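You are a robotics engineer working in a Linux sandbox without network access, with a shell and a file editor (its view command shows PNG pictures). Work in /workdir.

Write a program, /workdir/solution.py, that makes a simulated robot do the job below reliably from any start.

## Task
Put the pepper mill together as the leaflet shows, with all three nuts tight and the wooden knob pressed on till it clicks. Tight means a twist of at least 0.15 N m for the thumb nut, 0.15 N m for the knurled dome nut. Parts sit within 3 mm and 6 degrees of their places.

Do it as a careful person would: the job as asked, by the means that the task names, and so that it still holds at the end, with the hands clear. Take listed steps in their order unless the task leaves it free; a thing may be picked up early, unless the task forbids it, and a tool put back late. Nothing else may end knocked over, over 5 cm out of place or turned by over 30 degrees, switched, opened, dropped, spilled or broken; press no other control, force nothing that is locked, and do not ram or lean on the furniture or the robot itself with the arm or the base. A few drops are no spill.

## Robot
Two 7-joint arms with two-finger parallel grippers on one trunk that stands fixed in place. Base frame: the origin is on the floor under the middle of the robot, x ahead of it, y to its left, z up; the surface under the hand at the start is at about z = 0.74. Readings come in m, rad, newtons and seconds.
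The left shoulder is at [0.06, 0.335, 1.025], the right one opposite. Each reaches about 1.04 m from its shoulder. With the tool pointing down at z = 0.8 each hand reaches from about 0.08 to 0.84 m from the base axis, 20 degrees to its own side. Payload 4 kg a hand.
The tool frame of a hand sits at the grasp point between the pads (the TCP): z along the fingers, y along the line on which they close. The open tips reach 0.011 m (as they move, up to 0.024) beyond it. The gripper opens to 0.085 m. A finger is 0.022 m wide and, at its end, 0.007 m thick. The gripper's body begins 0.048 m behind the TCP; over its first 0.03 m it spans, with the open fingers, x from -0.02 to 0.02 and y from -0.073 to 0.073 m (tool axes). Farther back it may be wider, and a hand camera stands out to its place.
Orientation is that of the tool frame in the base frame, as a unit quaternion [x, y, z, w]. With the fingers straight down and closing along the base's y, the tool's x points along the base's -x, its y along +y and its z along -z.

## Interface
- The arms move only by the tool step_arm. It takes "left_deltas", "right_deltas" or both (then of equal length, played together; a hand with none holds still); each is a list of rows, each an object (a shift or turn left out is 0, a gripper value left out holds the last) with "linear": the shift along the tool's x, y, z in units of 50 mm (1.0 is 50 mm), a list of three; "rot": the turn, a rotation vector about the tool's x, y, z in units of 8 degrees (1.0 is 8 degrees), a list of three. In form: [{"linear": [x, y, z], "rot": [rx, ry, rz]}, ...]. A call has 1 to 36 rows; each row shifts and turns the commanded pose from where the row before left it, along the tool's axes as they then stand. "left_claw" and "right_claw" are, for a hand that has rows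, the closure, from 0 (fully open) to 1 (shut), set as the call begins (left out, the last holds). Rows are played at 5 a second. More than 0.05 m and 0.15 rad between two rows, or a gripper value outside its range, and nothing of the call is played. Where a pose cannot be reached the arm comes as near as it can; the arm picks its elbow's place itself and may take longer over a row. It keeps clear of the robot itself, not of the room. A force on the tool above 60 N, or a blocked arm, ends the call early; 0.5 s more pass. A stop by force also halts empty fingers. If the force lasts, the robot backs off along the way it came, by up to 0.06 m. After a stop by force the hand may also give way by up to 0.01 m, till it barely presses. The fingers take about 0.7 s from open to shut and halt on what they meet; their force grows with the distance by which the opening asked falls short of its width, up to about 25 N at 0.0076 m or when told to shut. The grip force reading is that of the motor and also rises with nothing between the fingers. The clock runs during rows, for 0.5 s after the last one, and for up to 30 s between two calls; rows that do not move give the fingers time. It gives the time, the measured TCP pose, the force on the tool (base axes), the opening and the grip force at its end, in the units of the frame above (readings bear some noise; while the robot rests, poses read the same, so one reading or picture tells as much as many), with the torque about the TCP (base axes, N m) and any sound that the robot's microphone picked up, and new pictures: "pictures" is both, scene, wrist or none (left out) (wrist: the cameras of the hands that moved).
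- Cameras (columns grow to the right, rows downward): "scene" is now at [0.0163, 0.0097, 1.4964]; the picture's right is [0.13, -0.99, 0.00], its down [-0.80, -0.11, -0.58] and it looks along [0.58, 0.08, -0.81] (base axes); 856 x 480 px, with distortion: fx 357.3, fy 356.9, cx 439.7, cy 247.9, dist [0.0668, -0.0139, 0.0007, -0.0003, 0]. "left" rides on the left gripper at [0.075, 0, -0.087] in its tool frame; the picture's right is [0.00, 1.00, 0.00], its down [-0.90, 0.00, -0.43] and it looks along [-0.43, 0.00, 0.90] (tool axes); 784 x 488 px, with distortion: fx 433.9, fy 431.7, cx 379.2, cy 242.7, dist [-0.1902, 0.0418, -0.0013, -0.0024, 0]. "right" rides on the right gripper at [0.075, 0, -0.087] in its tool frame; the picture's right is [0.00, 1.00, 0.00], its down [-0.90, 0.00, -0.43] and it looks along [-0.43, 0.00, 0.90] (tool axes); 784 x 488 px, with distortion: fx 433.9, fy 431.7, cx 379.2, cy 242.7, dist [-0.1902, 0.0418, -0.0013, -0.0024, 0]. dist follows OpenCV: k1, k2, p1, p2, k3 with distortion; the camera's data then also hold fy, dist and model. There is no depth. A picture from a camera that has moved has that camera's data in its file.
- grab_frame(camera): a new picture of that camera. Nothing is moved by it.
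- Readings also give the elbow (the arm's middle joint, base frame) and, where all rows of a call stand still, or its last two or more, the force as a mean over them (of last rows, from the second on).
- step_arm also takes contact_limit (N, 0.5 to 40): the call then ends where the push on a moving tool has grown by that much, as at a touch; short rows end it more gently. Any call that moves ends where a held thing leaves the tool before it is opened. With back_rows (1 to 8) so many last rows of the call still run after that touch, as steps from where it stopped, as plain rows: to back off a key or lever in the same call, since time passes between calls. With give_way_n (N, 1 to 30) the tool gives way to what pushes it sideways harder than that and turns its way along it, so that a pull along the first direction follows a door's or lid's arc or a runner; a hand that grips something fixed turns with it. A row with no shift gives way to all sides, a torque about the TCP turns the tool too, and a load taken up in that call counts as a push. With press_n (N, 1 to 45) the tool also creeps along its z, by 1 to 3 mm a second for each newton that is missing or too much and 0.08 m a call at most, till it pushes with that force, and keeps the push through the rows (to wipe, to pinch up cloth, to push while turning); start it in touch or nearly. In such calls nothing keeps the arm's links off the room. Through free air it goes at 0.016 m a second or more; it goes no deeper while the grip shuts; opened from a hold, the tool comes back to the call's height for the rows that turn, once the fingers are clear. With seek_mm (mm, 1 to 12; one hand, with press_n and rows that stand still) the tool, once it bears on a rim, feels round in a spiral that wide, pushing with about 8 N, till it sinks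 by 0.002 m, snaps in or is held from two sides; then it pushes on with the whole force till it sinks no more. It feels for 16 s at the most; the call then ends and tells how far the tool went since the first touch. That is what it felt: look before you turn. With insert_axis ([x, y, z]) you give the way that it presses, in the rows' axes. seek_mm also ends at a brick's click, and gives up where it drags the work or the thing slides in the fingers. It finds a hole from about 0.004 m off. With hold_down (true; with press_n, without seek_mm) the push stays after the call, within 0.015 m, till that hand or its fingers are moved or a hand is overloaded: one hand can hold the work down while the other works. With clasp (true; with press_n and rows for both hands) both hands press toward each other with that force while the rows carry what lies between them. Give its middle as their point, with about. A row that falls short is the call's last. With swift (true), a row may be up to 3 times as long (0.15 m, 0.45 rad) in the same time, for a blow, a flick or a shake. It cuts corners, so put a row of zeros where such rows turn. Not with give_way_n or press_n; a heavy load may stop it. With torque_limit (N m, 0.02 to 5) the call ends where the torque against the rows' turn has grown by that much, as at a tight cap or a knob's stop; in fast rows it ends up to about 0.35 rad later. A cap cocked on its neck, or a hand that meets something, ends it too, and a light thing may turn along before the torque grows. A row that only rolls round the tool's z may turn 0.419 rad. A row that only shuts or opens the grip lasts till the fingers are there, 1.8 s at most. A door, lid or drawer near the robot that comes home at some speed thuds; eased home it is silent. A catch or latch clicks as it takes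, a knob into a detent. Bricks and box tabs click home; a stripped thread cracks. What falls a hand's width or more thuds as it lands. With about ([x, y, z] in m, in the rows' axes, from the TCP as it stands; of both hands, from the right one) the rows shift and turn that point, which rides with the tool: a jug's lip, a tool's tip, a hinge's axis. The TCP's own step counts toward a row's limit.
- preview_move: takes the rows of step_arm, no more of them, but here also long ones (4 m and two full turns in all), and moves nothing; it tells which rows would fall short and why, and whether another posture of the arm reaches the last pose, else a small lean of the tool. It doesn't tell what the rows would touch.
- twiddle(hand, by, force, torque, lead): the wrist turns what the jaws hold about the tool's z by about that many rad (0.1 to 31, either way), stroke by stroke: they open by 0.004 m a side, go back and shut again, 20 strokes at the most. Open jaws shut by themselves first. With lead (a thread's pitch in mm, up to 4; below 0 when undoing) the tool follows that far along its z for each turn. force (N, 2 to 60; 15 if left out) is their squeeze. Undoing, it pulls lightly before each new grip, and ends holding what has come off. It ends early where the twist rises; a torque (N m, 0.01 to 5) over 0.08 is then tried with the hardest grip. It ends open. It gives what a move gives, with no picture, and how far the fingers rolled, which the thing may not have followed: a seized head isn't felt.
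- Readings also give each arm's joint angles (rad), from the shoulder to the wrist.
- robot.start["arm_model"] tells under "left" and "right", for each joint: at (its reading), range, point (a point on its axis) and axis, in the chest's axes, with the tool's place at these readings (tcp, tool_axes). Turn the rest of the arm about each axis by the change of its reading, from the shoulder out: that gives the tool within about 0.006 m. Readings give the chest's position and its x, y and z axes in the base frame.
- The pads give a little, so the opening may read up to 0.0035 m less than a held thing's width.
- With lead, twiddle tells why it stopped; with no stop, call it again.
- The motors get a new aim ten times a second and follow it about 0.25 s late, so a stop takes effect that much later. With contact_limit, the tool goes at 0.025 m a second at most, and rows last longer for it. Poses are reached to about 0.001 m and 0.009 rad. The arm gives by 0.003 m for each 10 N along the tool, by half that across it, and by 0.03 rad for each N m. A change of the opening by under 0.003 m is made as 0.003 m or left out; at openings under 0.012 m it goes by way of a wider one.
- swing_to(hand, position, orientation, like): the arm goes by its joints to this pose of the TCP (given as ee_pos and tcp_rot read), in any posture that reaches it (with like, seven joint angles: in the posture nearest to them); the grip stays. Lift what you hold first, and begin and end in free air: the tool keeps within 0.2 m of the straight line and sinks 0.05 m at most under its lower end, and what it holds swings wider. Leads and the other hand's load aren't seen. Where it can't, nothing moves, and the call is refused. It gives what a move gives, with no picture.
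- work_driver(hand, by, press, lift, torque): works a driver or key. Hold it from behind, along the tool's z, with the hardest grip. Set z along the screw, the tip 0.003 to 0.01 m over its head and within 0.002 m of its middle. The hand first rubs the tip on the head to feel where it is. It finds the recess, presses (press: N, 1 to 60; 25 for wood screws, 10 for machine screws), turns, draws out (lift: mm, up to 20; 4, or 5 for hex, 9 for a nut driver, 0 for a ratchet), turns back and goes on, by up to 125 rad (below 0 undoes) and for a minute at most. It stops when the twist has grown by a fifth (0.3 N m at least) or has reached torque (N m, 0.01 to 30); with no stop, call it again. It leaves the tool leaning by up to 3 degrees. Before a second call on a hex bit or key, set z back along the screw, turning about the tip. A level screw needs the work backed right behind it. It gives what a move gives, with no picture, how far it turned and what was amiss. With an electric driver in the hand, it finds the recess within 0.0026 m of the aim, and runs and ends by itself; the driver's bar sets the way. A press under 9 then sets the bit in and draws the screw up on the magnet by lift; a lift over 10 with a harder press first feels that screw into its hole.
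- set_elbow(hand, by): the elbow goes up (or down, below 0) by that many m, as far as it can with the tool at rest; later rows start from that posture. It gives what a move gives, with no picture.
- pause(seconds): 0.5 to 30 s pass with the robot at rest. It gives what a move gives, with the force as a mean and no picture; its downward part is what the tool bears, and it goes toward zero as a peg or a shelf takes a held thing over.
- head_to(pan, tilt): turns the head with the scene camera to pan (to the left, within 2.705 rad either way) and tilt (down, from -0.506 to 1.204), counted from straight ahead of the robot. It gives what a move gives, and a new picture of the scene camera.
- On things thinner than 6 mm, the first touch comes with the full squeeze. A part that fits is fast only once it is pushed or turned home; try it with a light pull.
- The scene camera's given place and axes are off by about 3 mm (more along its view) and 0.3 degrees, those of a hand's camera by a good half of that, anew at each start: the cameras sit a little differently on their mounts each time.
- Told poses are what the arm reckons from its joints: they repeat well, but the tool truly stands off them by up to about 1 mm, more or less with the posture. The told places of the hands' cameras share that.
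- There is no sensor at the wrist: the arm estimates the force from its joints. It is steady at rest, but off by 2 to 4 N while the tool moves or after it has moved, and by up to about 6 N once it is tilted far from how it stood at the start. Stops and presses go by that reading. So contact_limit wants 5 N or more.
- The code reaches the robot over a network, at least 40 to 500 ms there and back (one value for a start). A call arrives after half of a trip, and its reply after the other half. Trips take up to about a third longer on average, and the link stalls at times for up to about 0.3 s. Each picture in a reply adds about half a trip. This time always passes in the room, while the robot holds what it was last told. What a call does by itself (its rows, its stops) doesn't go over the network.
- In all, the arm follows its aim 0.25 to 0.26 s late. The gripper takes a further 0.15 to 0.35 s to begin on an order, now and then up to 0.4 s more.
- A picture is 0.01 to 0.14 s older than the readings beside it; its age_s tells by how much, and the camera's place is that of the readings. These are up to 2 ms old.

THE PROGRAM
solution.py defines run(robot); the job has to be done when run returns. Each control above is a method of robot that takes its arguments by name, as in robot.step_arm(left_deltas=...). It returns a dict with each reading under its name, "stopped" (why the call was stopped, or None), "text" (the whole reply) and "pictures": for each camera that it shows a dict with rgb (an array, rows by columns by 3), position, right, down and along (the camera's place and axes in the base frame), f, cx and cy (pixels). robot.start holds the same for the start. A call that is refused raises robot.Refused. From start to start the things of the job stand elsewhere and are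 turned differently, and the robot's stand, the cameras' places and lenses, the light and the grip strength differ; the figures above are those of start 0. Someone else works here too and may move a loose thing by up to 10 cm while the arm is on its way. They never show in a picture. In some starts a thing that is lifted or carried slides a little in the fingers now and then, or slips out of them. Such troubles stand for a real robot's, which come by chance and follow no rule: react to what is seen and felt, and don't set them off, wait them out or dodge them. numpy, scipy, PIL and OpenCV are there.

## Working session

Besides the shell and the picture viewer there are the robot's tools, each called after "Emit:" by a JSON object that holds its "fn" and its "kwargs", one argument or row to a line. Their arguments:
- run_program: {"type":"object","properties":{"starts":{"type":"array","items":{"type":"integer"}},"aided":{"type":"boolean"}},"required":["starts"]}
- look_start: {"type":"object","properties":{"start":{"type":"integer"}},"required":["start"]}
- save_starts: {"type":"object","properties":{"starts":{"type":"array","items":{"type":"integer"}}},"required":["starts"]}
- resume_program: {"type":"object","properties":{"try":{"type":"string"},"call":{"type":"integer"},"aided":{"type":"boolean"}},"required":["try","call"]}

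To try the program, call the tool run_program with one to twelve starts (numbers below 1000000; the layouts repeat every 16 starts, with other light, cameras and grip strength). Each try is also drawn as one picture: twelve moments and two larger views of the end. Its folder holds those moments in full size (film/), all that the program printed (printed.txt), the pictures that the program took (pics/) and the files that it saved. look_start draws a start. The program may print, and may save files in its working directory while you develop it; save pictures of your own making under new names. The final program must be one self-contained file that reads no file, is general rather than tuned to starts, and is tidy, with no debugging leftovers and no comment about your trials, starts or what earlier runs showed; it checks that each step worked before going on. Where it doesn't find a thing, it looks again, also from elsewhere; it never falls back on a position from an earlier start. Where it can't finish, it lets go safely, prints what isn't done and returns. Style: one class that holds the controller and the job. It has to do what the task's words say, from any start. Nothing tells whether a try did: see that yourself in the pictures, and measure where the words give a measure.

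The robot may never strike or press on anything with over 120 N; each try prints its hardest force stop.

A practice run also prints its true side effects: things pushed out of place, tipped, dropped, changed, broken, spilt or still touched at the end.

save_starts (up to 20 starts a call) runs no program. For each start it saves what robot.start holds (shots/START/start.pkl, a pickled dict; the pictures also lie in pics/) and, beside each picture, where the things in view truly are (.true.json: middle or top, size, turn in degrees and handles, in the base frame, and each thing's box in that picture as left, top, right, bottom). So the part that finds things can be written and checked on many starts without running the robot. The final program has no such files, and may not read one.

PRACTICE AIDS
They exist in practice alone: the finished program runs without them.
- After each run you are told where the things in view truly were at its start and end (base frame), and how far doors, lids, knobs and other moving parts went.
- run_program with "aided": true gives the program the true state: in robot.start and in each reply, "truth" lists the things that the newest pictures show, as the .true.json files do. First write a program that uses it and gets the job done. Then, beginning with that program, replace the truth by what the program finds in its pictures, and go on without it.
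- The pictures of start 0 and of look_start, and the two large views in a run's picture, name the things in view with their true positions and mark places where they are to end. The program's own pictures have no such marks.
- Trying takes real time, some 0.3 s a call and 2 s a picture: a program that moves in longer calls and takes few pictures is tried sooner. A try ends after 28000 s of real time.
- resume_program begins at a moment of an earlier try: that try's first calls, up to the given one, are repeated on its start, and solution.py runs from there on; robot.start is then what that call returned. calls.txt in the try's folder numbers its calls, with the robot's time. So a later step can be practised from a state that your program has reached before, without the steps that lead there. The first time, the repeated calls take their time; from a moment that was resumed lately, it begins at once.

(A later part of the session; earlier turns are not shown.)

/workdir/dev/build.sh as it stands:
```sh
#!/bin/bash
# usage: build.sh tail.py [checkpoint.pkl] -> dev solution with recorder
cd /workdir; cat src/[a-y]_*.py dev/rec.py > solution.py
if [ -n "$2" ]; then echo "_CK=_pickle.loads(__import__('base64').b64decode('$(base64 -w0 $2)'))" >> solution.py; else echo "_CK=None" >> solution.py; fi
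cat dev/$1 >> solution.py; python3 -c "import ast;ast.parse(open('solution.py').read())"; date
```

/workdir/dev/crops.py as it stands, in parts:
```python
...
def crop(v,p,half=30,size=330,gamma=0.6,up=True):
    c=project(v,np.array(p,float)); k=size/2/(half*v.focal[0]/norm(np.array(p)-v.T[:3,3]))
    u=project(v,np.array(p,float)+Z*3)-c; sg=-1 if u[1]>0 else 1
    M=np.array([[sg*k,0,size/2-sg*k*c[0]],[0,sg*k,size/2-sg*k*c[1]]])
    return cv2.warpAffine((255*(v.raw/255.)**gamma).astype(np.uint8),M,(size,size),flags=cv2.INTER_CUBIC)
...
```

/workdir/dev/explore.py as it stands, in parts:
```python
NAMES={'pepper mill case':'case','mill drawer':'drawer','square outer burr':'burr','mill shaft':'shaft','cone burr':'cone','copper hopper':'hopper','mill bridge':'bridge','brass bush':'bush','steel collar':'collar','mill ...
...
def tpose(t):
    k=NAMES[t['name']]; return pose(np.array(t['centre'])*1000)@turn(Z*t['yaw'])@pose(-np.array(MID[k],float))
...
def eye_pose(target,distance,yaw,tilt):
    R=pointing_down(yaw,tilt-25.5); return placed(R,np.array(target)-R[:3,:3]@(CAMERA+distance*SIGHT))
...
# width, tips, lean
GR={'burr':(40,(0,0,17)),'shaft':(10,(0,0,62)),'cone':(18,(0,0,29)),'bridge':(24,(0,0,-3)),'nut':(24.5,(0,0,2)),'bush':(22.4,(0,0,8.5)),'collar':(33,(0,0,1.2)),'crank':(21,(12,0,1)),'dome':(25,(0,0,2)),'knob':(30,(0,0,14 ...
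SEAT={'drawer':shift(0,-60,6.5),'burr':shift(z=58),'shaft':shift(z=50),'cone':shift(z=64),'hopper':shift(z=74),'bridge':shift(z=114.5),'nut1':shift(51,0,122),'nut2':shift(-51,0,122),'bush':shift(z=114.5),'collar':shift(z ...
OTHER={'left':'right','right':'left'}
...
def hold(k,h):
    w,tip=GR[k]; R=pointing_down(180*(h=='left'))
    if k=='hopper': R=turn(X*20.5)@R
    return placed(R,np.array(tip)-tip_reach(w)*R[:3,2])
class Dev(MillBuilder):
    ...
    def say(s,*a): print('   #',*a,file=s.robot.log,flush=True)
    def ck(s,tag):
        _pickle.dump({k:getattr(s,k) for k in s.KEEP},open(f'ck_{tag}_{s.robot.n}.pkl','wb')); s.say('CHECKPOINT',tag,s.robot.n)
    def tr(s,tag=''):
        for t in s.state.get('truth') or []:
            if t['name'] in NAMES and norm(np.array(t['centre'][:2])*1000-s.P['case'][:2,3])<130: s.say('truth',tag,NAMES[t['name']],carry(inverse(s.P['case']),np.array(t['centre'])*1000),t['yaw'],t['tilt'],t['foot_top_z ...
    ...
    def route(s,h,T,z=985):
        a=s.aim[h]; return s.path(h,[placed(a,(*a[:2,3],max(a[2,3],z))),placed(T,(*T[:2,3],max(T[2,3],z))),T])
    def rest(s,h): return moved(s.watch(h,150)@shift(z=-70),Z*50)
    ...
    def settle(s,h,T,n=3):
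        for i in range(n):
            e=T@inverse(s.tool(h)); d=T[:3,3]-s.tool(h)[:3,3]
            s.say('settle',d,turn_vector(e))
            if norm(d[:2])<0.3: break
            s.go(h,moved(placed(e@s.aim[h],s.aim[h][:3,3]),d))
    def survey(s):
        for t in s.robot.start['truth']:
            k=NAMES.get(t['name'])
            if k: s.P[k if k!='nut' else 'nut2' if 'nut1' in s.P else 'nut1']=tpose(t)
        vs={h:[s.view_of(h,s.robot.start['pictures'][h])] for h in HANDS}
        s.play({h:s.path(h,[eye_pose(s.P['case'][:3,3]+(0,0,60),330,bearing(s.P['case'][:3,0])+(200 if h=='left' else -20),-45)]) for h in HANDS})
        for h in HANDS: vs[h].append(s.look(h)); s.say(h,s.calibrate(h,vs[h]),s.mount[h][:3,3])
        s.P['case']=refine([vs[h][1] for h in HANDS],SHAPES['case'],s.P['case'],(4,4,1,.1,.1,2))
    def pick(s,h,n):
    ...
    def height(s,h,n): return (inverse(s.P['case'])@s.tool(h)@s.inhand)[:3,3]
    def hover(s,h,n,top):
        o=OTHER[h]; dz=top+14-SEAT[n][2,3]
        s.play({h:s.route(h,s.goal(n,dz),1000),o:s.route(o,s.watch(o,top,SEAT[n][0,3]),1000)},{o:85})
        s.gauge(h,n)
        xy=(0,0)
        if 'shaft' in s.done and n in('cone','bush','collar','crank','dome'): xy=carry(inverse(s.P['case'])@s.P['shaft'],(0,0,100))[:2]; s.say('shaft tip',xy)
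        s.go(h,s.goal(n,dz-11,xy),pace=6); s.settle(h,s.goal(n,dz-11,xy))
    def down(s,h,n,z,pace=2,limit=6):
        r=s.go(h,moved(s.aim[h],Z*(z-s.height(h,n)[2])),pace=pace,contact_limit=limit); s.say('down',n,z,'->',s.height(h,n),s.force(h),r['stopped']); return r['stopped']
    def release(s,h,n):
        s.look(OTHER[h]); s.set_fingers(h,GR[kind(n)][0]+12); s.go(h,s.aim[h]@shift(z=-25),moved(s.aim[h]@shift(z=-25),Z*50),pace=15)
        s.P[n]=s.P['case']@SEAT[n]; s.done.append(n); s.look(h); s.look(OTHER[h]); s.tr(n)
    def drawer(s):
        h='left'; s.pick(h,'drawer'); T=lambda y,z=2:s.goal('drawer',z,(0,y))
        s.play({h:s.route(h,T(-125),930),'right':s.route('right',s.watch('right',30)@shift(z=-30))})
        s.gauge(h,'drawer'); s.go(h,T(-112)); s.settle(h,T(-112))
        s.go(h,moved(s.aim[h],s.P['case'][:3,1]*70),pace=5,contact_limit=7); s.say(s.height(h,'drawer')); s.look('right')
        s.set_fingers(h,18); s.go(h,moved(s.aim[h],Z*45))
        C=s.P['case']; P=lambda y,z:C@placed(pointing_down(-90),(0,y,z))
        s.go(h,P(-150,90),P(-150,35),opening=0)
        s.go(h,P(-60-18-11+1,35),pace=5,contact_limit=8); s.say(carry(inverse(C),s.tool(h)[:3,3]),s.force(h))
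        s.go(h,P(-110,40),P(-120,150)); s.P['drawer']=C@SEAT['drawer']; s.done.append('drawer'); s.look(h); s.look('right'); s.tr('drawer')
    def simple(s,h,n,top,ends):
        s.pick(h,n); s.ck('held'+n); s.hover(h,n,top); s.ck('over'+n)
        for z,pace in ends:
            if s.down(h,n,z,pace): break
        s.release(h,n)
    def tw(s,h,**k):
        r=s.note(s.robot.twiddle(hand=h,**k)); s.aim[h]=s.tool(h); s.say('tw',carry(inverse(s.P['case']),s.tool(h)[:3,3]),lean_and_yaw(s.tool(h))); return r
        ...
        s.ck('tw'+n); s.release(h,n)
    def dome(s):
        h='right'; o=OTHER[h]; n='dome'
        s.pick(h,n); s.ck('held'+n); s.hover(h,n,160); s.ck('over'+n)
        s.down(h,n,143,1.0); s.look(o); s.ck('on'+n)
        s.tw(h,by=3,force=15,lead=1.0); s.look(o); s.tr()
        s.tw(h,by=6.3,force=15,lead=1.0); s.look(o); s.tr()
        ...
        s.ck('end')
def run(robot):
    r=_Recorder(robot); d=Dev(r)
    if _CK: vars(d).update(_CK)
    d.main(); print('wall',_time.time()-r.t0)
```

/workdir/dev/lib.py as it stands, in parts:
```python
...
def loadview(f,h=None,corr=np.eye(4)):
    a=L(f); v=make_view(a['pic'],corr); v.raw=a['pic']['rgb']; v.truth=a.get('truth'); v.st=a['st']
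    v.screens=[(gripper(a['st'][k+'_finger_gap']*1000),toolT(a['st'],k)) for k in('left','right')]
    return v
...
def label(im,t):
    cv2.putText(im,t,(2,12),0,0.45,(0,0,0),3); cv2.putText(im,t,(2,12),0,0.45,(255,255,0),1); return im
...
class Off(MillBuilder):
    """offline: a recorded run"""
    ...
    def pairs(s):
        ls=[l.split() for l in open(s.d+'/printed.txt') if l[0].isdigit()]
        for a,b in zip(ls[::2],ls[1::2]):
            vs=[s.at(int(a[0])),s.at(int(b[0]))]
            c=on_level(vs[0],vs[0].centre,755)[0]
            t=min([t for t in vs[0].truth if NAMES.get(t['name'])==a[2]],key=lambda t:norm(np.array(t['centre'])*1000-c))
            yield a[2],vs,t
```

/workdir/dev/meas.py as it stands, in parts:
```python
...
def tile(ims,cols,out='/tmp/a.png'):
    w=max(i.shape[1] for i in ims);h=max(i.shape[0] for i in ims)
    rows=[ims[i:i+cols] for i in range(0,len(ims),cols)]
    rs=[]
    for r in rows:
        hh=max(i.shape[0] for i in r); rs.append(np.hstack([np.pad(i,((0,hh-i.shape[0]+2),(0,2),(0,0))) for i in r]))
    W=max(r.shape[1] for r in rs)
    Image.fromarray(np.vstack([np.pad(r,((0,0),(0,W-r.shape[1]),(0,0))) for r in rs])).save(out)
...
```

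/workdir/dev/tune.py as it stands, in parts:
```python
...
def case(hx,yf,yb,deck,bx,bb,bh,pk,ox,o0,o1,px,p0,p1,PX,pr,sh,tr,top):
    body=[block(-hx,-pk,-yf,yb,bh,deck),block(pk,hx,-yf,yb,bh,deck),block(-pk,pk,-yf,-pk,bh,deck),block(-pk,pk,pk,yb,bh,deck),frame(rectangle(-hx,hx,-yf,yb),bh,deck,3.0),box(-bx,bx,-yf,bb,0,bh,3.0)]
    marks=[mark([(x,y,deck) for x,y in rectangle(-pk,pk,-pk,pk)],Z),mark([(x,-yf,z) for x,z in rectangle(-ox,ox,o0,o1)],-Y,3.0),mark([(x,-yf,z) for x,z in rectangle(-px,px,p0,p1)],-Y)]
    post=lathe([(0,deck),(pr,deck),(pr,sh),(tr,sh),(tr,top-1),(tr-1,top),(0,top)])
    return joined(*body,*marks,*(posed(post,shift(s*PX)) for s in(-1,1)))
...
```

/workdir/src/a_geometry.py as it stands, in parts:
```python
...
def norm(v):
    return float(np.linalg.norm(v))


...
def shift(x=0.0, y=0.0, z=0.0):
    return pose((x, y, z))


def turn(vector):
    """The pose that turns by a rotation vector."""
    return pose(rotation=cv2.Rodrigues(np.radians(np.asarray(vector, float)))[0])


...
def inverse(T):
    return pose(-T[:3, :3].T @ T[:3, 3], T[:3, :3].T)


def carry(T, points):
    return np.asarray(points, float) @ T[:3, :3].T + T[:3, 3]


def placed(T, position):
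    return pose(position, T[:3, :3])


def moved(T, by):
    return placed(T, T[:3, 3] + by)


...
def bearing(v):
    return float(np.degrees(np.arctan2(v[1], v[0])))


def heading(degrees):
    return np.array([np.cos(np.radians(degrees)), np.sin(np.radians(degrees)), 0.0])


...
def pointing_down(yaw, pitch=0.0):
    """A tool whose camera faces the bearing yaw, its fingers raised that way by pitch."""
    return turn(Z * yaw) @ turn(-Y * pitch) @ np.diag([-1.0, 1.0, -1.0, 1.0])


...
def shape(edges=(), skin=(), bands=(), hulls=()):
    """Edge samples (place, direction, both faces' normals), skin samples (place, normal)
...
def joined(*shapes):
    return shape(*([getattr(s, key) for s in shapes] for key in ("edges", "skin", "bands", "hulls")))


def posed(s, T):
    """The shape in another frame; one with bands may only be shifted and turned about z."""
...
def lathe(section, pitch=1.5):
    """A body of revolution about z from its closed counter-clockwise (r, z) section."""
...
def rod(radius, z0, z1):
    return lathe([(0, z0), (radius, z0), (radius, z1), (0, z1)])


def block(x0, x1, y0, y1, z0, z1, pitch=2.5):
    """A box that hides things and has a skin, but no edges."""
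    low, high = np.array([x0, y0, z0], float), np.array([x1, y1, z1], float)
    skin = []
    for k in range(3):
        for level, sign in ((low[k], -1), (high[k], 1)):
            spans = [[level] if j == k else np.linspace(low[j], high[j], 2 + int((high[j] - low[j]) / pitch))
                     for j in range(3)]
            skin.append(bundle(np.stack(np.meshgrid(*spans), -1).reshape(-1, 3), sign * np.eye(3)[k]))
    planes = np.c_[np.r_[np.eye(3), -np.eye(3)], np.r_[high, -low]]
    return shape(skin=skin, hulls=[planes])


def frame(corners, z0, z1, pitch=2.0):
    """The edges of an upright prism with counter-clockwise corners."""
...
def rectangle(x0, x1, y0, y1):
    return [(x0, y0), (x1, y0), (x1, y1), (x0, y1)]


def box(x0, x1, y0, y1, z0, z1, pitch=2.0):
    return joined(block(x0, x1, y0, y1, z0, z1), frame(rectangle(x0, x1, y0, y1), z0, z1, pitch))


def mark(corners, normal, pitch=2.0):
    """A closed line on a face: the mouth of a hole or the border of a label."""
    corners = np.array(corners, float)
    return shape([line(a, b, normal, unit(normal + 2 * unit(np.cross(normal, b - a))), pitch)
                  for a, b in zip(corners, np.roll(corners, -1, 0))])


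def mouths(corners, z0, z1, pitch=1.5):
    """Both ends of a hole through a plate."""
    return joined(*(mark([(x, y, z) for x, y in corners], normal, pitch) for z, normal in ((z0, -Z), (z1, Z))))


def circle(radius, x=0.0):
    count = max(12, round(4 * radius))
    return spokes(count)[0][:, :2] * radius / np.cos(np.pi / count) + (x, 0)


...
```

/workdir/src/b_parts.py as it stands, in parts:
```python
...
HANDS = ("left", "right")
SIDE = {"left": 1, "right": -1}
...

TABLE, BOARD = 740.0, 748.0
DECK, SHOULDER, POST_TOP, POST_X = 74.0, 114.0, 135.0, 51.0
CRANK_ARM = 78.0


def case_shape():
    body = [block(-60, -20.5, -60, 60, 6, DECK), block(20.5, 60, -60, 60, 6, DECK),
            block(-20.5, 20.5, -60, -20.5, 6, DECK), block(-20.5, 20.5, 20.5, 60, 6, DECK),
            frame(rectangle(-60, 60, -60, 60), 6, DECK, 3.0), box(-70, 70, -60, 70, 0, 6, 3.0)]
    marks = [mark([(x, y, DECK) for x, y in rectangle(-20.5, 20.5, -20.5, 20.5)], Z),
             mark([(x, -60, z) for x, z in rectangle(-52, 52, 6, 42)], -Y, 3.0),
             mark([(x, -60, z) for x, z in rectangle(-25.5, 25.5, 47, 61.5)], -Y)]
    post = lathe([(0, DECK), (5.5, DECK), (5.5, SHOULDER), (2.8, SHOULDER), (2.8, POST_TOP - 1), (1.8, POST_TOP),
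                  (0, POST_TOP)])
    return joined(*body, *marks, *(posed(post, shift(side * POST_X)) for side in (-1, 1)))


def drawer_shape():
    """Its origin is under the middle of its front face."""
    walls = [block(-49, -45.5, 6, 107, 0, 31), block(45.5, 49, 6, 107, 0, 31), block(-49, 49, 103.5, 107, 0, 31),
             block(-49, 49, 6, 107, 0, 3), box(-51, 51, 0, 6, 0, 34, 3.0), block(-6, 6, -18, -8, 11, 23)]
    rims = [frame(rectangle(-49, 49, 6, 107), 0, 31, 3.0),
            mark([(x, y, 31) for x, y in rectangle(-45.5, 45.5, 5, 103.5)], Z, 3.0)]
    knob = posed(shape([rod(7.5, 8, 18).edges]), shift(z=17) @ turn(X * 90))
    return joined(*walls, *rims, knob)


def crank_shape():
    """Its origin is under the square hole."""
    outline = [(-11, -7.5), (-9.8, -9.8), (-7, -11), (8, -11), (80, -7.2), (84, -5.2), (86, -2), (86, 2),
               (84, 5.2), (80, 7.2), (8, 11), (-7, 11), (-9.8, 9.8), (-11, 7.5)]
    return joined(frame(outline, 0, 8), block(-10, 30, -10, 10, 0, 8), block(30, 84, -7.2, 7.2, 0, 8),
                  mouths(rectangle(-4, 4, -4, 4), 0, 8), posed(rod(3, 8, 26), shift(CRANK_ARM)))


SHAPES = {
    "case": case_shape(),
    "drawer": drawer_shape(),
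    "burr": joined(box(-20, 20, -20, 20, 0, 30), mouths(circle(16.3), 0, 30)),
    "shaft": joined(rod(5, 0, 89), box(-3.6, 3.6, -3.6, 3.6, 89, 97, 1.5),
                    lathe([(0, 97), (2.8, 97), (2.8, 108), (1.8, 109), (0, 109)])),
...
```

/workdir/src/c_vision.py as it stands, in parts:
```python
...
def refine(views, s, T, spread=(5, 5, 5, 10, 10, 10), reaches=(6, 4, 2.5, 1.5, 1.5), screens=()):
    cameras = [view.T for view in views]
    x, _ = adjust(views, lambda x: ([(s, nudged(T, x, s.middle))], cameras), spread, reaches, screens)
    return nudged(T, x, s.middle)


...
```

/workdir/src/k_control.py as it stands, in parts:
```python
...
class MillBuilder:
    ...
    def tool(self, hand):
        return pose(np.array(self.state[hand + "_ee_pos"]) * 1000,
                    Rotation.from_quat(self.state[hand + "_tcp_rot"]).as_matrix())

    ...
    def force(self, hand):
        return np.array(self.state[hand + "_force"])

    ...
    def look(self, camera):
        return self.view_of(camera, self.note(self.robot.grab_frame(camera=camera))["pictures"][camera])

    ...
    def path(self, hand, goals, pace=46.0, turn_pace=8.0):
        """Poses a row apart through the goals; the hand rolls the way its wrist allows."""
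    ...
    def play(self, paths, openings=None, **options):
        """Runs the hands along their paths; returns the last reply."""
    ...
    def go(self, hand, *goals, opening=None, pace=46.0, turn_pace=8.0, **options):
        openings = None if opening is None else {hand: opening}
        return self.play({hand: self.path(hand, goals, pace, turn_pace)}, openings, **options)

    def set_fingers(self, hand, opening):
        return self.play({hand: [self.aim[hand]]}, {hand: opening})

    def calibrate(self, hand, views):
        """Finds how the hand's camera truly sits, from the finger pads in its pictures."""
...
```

View /tmp/t_cone.png

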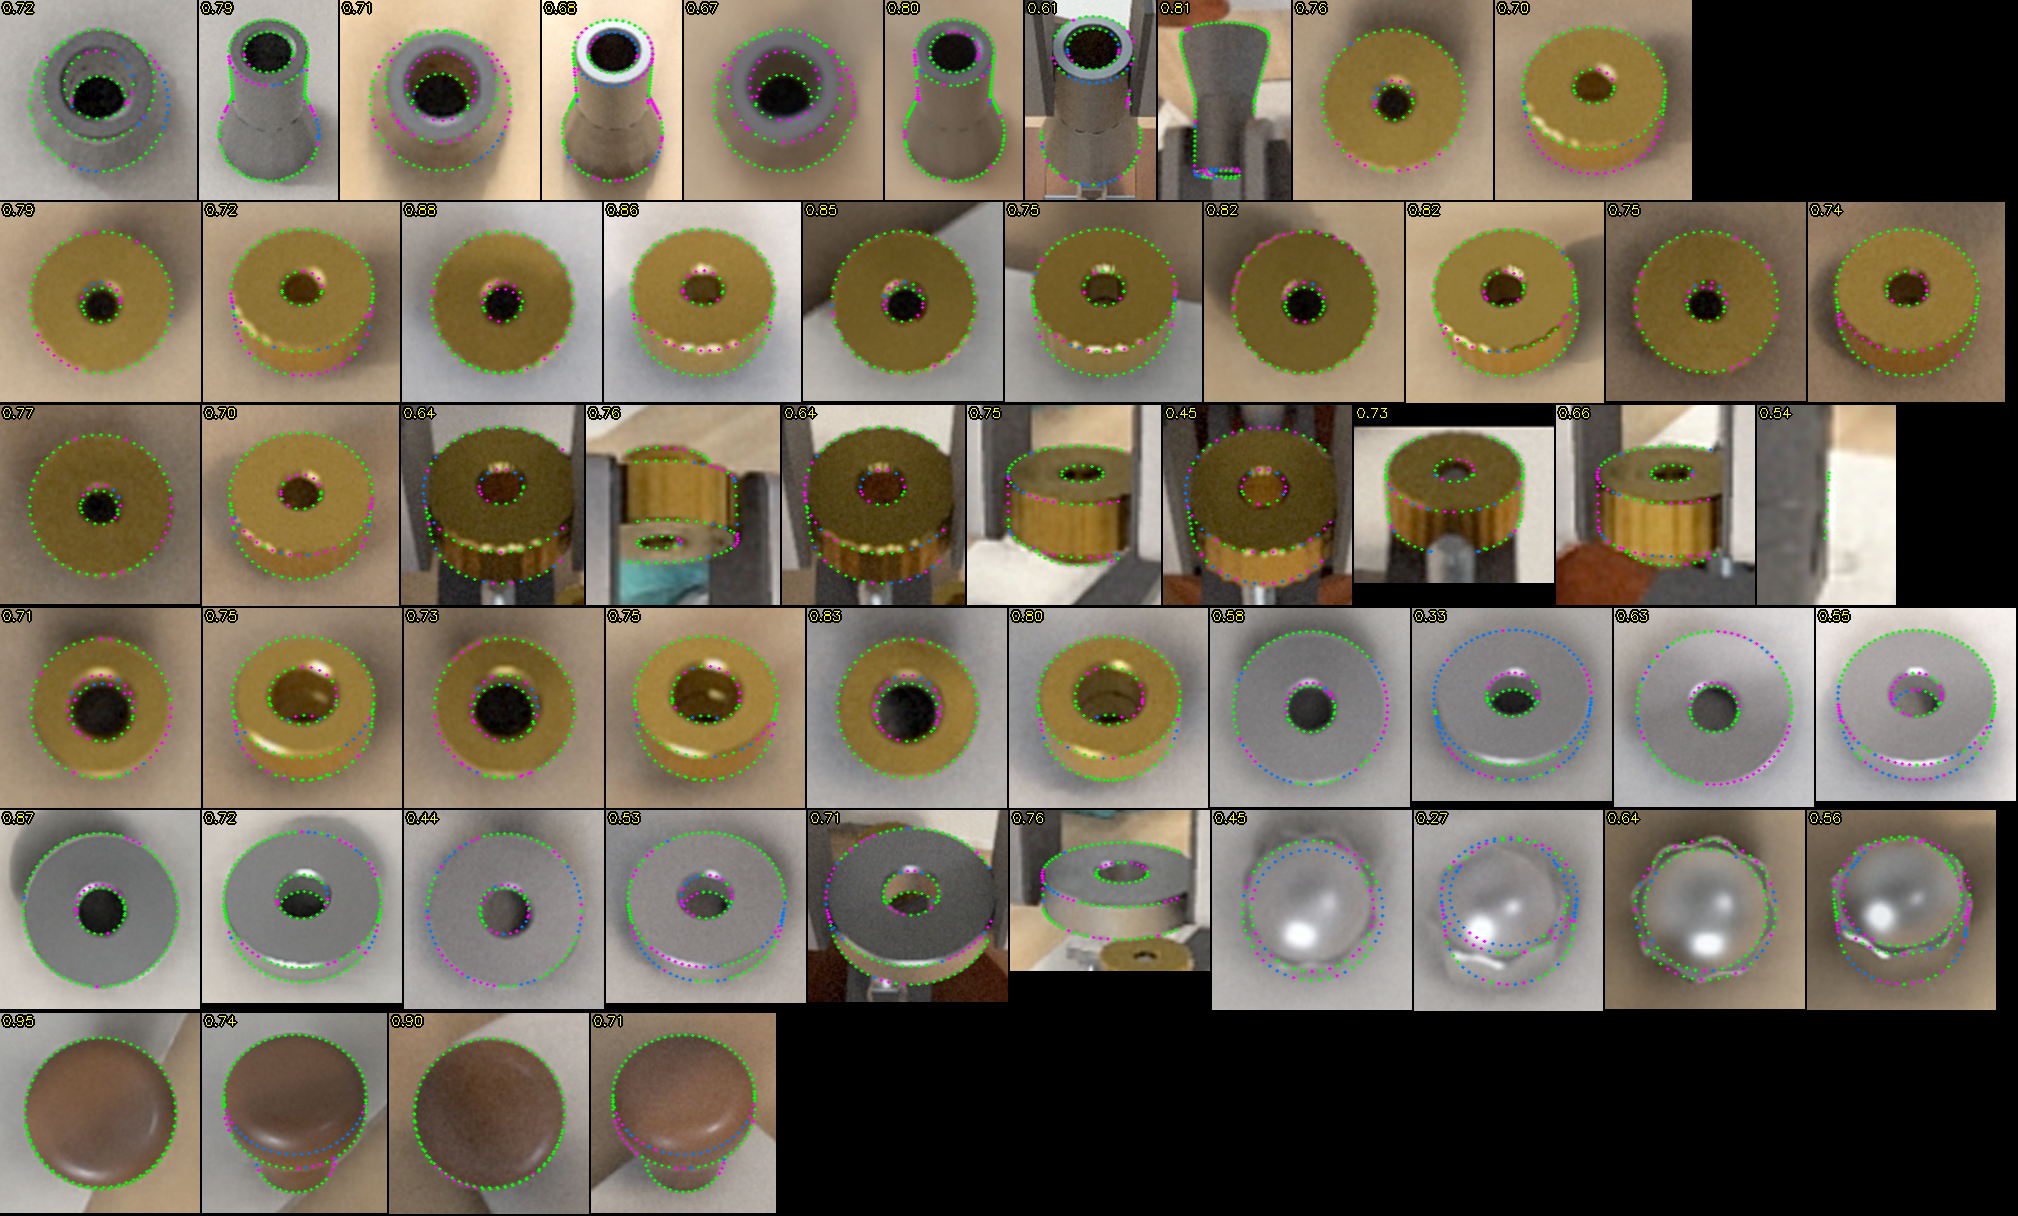

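View /tmp/t_case.png

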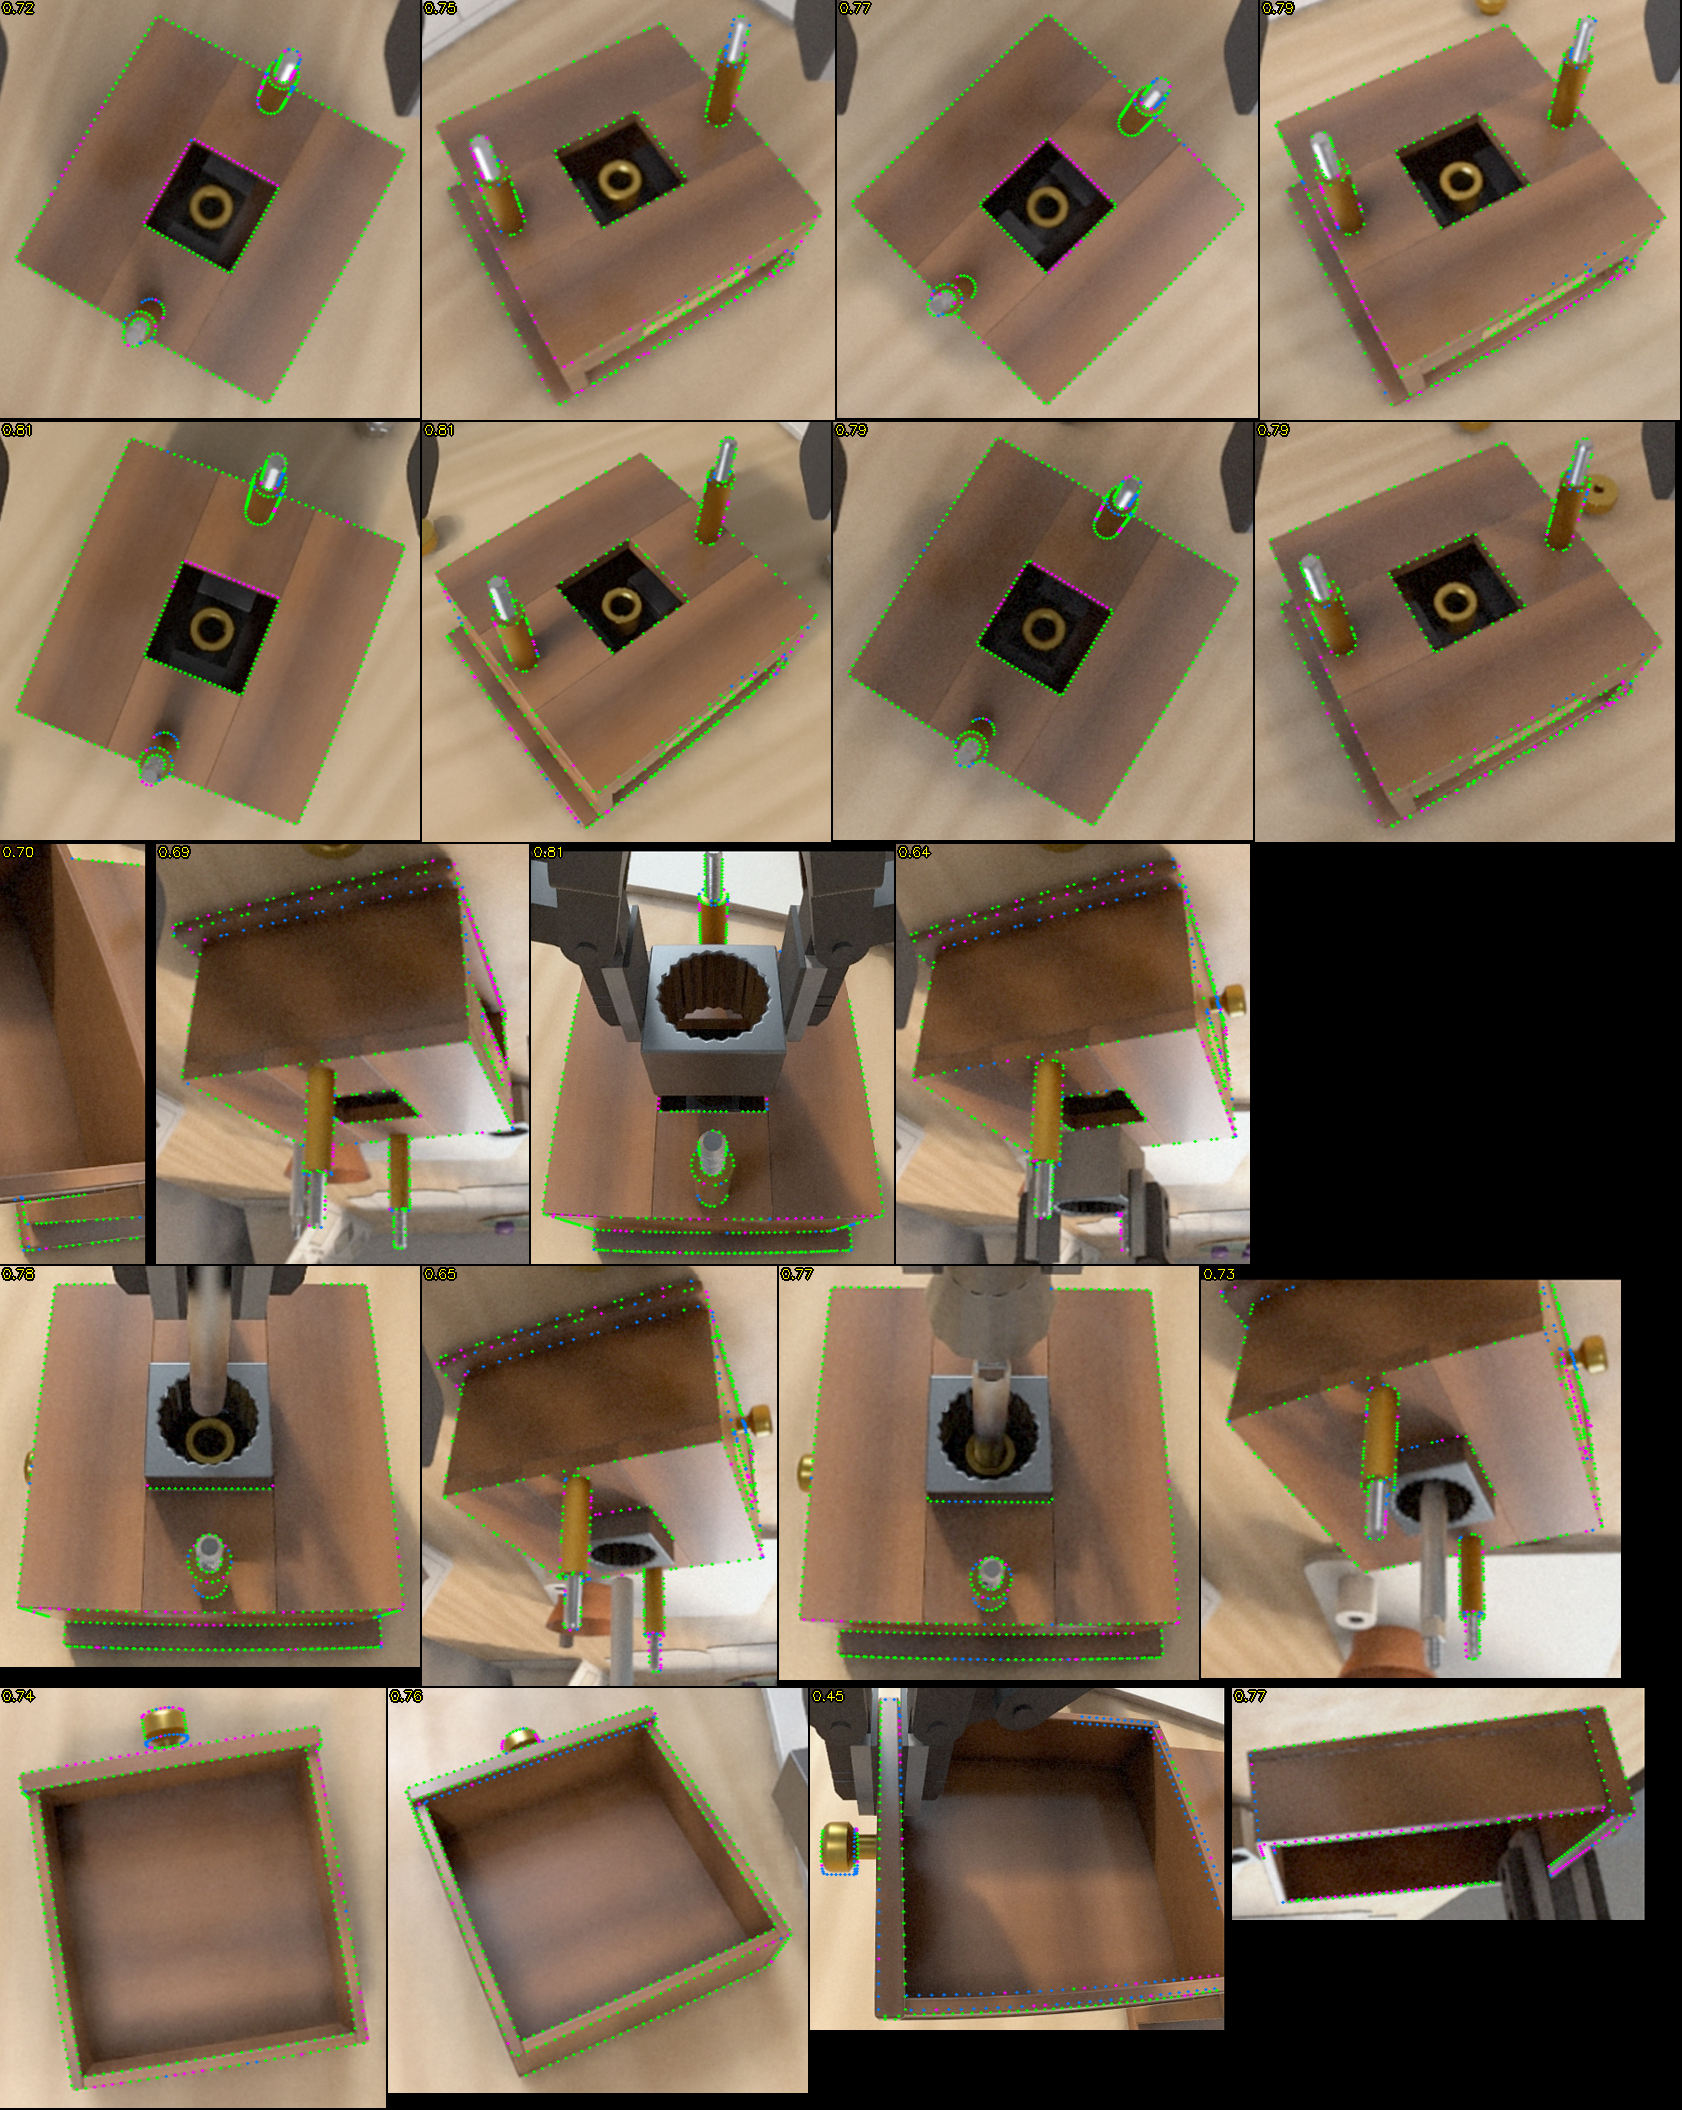

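```bash
cd /workdir/dev; python3 - <<'E'
from crops import *
ims=[]
def st(im):
    lo,hi=np.percentile(im,1),np.percentile(im,97); return np.clip((im-lo)/(hi-lo)*235+10,0,255).astype(np.uint8)
for d in sorted(glob.glob('../runs/005_*')):
    o=Off(d)
    for k,vs,t in o.pairs():
        if k=='dome' or (k in('knob','bush','nut') and t['tilt']): ims+=[label(st(crop(v,np.array(t['centre'])*1000,19 if k!='knob' else 25,280)),f"{k} T{t['tilt']} y{t['yaw']}") for v in vs]
for n in(138,140): ims.append(st(crop(loadview(f'../runs/008_start0/v{n}r.pkl'),(409,-45.5,749),19,280)))
tile(ims,6)
E
```

```text
(no output)
```

View /tmp/a.png

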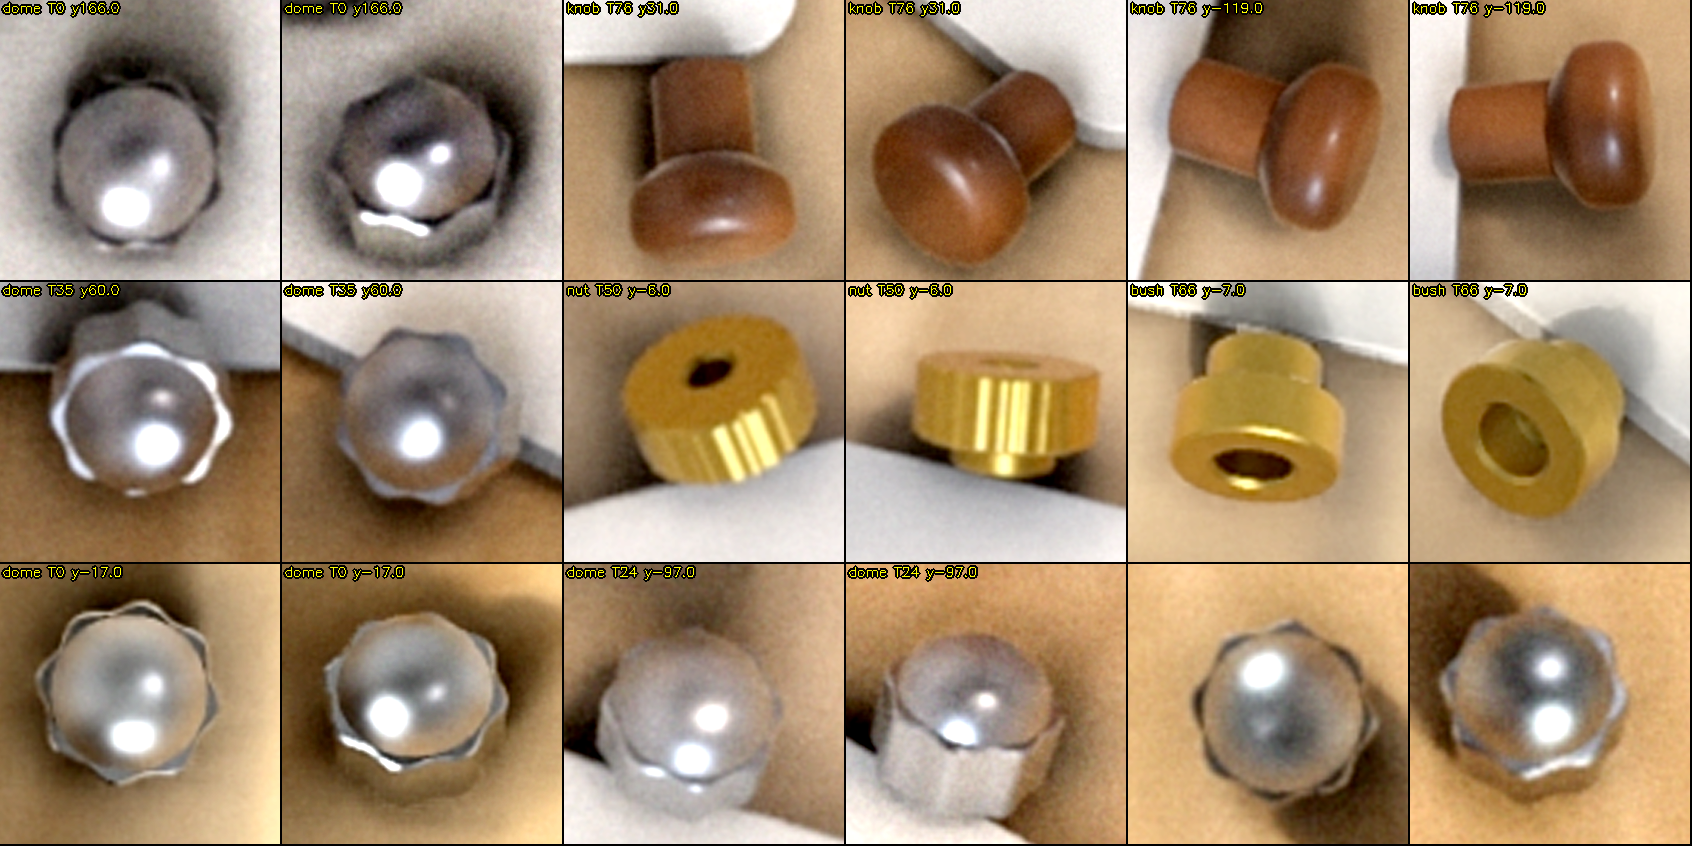

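```bash
cd /workdir; python3 - <<'E'
s=open('src/b_parts.py').read()
a=s.index("TABLE, BOARD = ")
s=s[:a]+'''TABLE, BOARD = 740.0, 748.0
DECK, SHOULDER, POST_TOP, POST_X = 74.6, 114.8, 134.6, 50.0
CRANK_ARM = 78.0


def case_shape():
    """Its x points to the right of someone who faces the drawer's opening."""
    body = [block(-60, -20.5, -60, 60, 6, DECK), block(20.5, 60, -60, 60, 6, DECK),
            block(-20.5, 20.5, -60, -20.5, 6, DECK), block(-20.5, 20.5, 20.5, 60, 6, DECK),
            frame(rectangle(-59.8, 59.8, -59.9, 59.9), 5.5, DECK, 3.0), box(-69.8, 69.8, -59.9, 70, 0, 5.5, 3.0)]
    marks = [mark([(x, y, DECK) for x, y in rectangle(-20.5, 20.5, -20.5, 20.5)], Z),
             mark([(x, -60, z) for x, z in rectangle(-51.6, 51.6, 7.5, 43.6)], -Y, 3.0),
             mark([(x, -60, z) for x, z in rectangle(-25.7, 25.7, 46.5, 61.4)], -Y)]
    post = lathe([(0, DECK), (5.4, DECK), (5.4, SHOULDER), (3, SHOULDER), (3, POST_TOP - 1), (2, POST_TOP),
                  (0, POST_TOP)])
    return joined(*body, *marks, tube(5.6, 9, 56, 64), *(posed(post, shift(side * POST_X)) for side in (-1, 1)))


def drawer_shape():
    """Its origin is under the middle of its front face, and y points into the case."""
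    walls = [block(-49, -45.4, 6, 106, 0, 31), block(45.4, 49, 6, 106, 0, 31), block(-49, 49, 102.3, 106, 0, 31),
             block(-49, 49, 6, 106, 0, 3), box(-50.5, 50.5, 0, 6.4, 0, 34, 3.0), block(-6, 6, -18, -9, 11, 23)]
    rims = [frame(rectangle(-49, 49, 6.4, 106), 0, 30.8, 3.0),
            mark([(x, y, 30.8) for x, y in rectangle(-45.4, 45.4, 5, 102.3)], Z, 3.0)]
    knob = posed(shape([rod(7.3, 9, 17.7).edges]), shift(z=17) @ turn(X * 90))
    return joined(*walls, *rims, knob)


def crank_shape():
    """Its origin is under the square hole."""
    side = [(-11, 7.5), (-9.8, 9.8), (-7, 11), (9, 11), (80, 7.4), (84, 5.4), (86, 2)]
    return joined(frame([(x, -y) for x, y in side] + side[::-1], 0, 7.8), block(-10, 30, -10, 10, 0, 7.8),
                  block(30, 84, -7.2, 7.2, 0, 7.8), mouths(rectangle(-4, 4, -4, 4), 0, 7.8),
                  posed(rod(3, 7.8, 26), shift(CRANK_ARM)))


def dome_shape():
    lobes = [radius * heading(45 * k + offset)[:2] for k in range(8)
             for radius, offset in ((12.4, -3), (12.4, 3), (11.1, 22.5))]
    core = lathe([(3, 0), (10.9, 0), (10.9, 12), (3, 12)])
    cap = lathe([(0, 12), (10.3, 12), (9.2, 15.2), (6.8, 17.4), (3.6, 18.6), (0, 19)])
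    return joined(frame(lobes, 0, 12, 1.8), shape(skin=[core.skin], bands=[core.bands]), cap)


SHAPES = {
    "case": case_shape(),
    "drawer": drawer_shape(),
    "burr": joined(box(-19.8, 19.8, -19.8, 19.8, 0, 30), mouths(circle(15.9), 0, 30)),
    "shaft": joined(rod(4.95, 0, 89.4), box(-3.5, 3.5, -3.5, 3.5, 89.4, 97.3, 1.5),
                    lathe([(0, 97.3), (3, 97.3), (3, 107.7), (2, 108.7), (0, 108.7)])),
    "cone": lathe([(5.4, 0), (13.4, 0), (13.4, 3), (8.8, 20), (8.8, 42), (5.4, 42)]),
    "hopper": lathe([(29.1, 0), (31.5, 0), (31.5, 12.5), (42.4, 40), (40.3, 40), (29.1, 12.5)], 2.5),
    "bridge": joined(box(-63, 63, -11.95, 11.95, 0, 7.8), mouths(circle(8.1), 0, 7.8),
                     *(mouths(circle(3.5, side * POST_X), 0, 7.8) for side in (-1, 1))),
    "nut": lathe([(3.4, 0), (7.2, 0), (7.2, 4), (12.2, 4), (12.2, 13.7), (3.4, 13.7)]),
    "bush": lathe([(5.45, 0), (7.5, 0), (7.5, 8.2), (11.5, 8.2), (11.5, 16.6), (5.45, 16.6)]),
    "collar": tube(5.45, 17, 0, 7.6),
    "crank": crank_shape(),
    "dome": dome_shape(),
    "knob": lathe([(3, 0), (9.2, 0), (9.2, 18), (12.6, 19.6), (14.6, 22.5), (15.1, 26), (14.6, 29.3), (12.2, 32.2),
                   (7, 33.7), (0, 34), (0, 18), (3, 18)]),
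}
HOLDER = tube(6.2, 14, 0, 30)


'''
open('src/b_parts.py','w').write(s)
s=open('src/a_geometry.py').read()
s=s.replace('''def block(x0''','''def tube(inner, outer, z0, z1):
    return lathe([(inner, z0), (outer, z0), (outer, z1), (inner, z1)])


def block(x0''',1)
open('src/a_geometry.py','w').write(s)
s=open('dev/explore.py').read()
s=s.replace("shift(51,0,122)","shift(50,0,123)").replace("shift(-51,0,122)","shift(-50,0,123)").replace("'bridge':shift(z=114.5)","'bridge':shift(z=115)").replace("'bush':shift(z=114.5),'collar':shift(z=131.5),'crank':shift(z=139.5),'dome':shift(z=147.5),'knob':shift(78,0,147.5)","'bush':shift(z=115),'collar':shift(z=132),'crank':shift(z=140),'dome':shift(z=148),'knob':shift(78,0,148)").replace("shift(0,-60,6.5)","shift(0,-60,8)").replace("'bush':(22.4,(0,0,8.5))","'bush':(23,(0,0,9))").replace("(33,(0,0,1.2))","(34,(0,0,1.2))")
s=s.replace("        s.go(h,P(-110,40),P(-120,150));","""        s.look('right'); s.tr('flush')
        for y in (-85,-82,-79): s.go(h,P(y,35),pace=3); s.say(carry(inverse(C),s.tool(h)[:3,3]),s.force(h)); s.look('right'); s.tr(y)
        s.go(h,P(-110,40),P(-120,150));""")
s=s.replace("        s.look(h)\n        s.set_fingers(h,0);","""        v=s.look(h); t=[t for t in s.state['truth'] if NAMES.get(t['name'])==k]
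        if t and norm(tpose(t[0])[:3,3]-T[:3,3])>8: s.say('MOVED'); s.P[n]=tpose(t[0]); return s.pick(h,n)
        s.set_fingers(h,0);""")
s=s.replace("        s.P['case']=refine([vs[h][1] for h in HANDS],SHAPES['case'],s.P['case'],(4,4,1,.1,.1,2))","        s.P['case']=refine([vs[h][-1] for h in HANDS],SHAPES['case'],s.P['case'],(4,4,1,.1,.1,2))")
a=s.index("        s.play({h:s.path(h,[eye_pose(s.P['case']"); b=s.index("        s.P['case']=refine(")
s=s[:a]+'''        for x,y,yaw,tilt in((460,260,22,10),(720,290,22,22),(620,190,-75,25)):
            s.play({h:s.path(h,[eye_pose((x,y*SIDE[h]+40,740),370,yaw*SIDE[h],tilt)]) for h in HANDS})
            for h in HANDS: vs[h].append(s.look(h))
        s.look('scene')
        for h in HANDS: s.say(h,s.calibrate(h,vs[h]),s.mount[h][:3,3])
'''+s[b:]
a=s.index("    def dome(s)"); b=s.index("def run(")
s=s[:a]+'''    def dome(s,holdit):
        h='right'; o=OTHER[h]; n='dome'
        s.pick(h,n); s.ck('held'+n); s.hover(h,n,160); s.ck('over'+n)
        s.down(h,n,143,1.0); s.look(o); s.ck('on'+n); C=s.P['case']
        if holdit:
            z=s.height(h,n)[2]; s.release(h,n)
            R=C@pointing_down(180,60); grip=placed(R,carry(C,(78,0,157))-R[:3,2]*17)
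            s.play({h:s.route(h,grip@shift(z=-50),1000)}); s.look(h); s.go(h,grip,opening=25,pace=8); s.set_fingers(h,0); s.look(h)
            h,o=o,h; g=C@shift(z=z)@hold('dome',h)
            s.play({h:s.route(h,moved(g,Z*30),1000)},{h:37}); s.go(h,g,pace=5,contact_limit=8); s.settle(h,g,1)
        else: s.go(o,s.aim[o]@shift(z=-40))
        s.tw(h,by=3,force=15,lead=1.0); s.look(o); s.tr()
        for i in range(4 if holdit else 2):
            r=s.tw(h,by=31 if holdit else 6,force=15,torque=0.25,lead=1.0); s.look(o); s.tr()
            if r['stopped']: break
        s.release(h,n)
        if holdit: s.set_fingers(o,30); s.go(o,s.aim[o]@shift(z=-50)); s.go(h,s.rest(h))
    def knob(s):
        h='right'; o=OTHER[h]; n='knob'
        s.pick(h,n); s.hover(h,n,166); s.ck('over'+n)
        s.down(h,n,143,1.0); s.look(o); s.tr()
        for f in (10,20,30):
            r=s.play({h:[s.aim[h]]*6},press_n=f); s.say(f,s.height(h,n),s.force(h),[k for k in r if k not in s.robot.start]); s.look(o); s.tr()
        s.release(h,n)
    def main(s):
        if not s.P: s.survey()
        y=bearing(s.P['case'][:3,0]); A=abs(y+85)<1.5 and abs(s.P['case'][0,3]-571)<5; B=y>-60
        if not(A or B): return
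        for n,f in [('drawer',s.drawer),('shaft',lambda:s.simple('left','shaft',84,[(66,4),(40,1.5)])),
                    ('bridge',lambda:s.simple('right','bridge',160,[(138,5),(110,1.5)])),
                    ('bush',lambda:s.simple('right','bush',160,[(135,2),(125,4),(110,1.5)])),
                    ('collar',lambda:s.simple('right','collar',160,[(126,1.5)])),
                    ('crank',lambda:s.simple('right','crank',160,[(135,1.2)])),
                    ('dome',lambda:s.dome(B)),('knob',s.knob)]:
            if n not in s.done and (A or n!='drawer'): s.ck(n); f()
        s.ck('end')
'''+s[b:]
open('dev/explore.py','w').write(s)
E
dev/build.sh explore.py; cd dev; python3 -c "
from lib import *
print({k:len(s.edges) for k,s in SHAPES.items()})"
```

```text
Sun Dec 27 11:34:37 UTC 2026
{'case': 4620, 'drawer': 894, 'burr': 348, 'shaft': 2588, 'cone': 2284, 'hopper': 1736, 'bridge': 436, 'nut': 838, 'bush': 996, 'collar': 548, 'crank': 778, 'dome': 661, 'knob': 2042}
```

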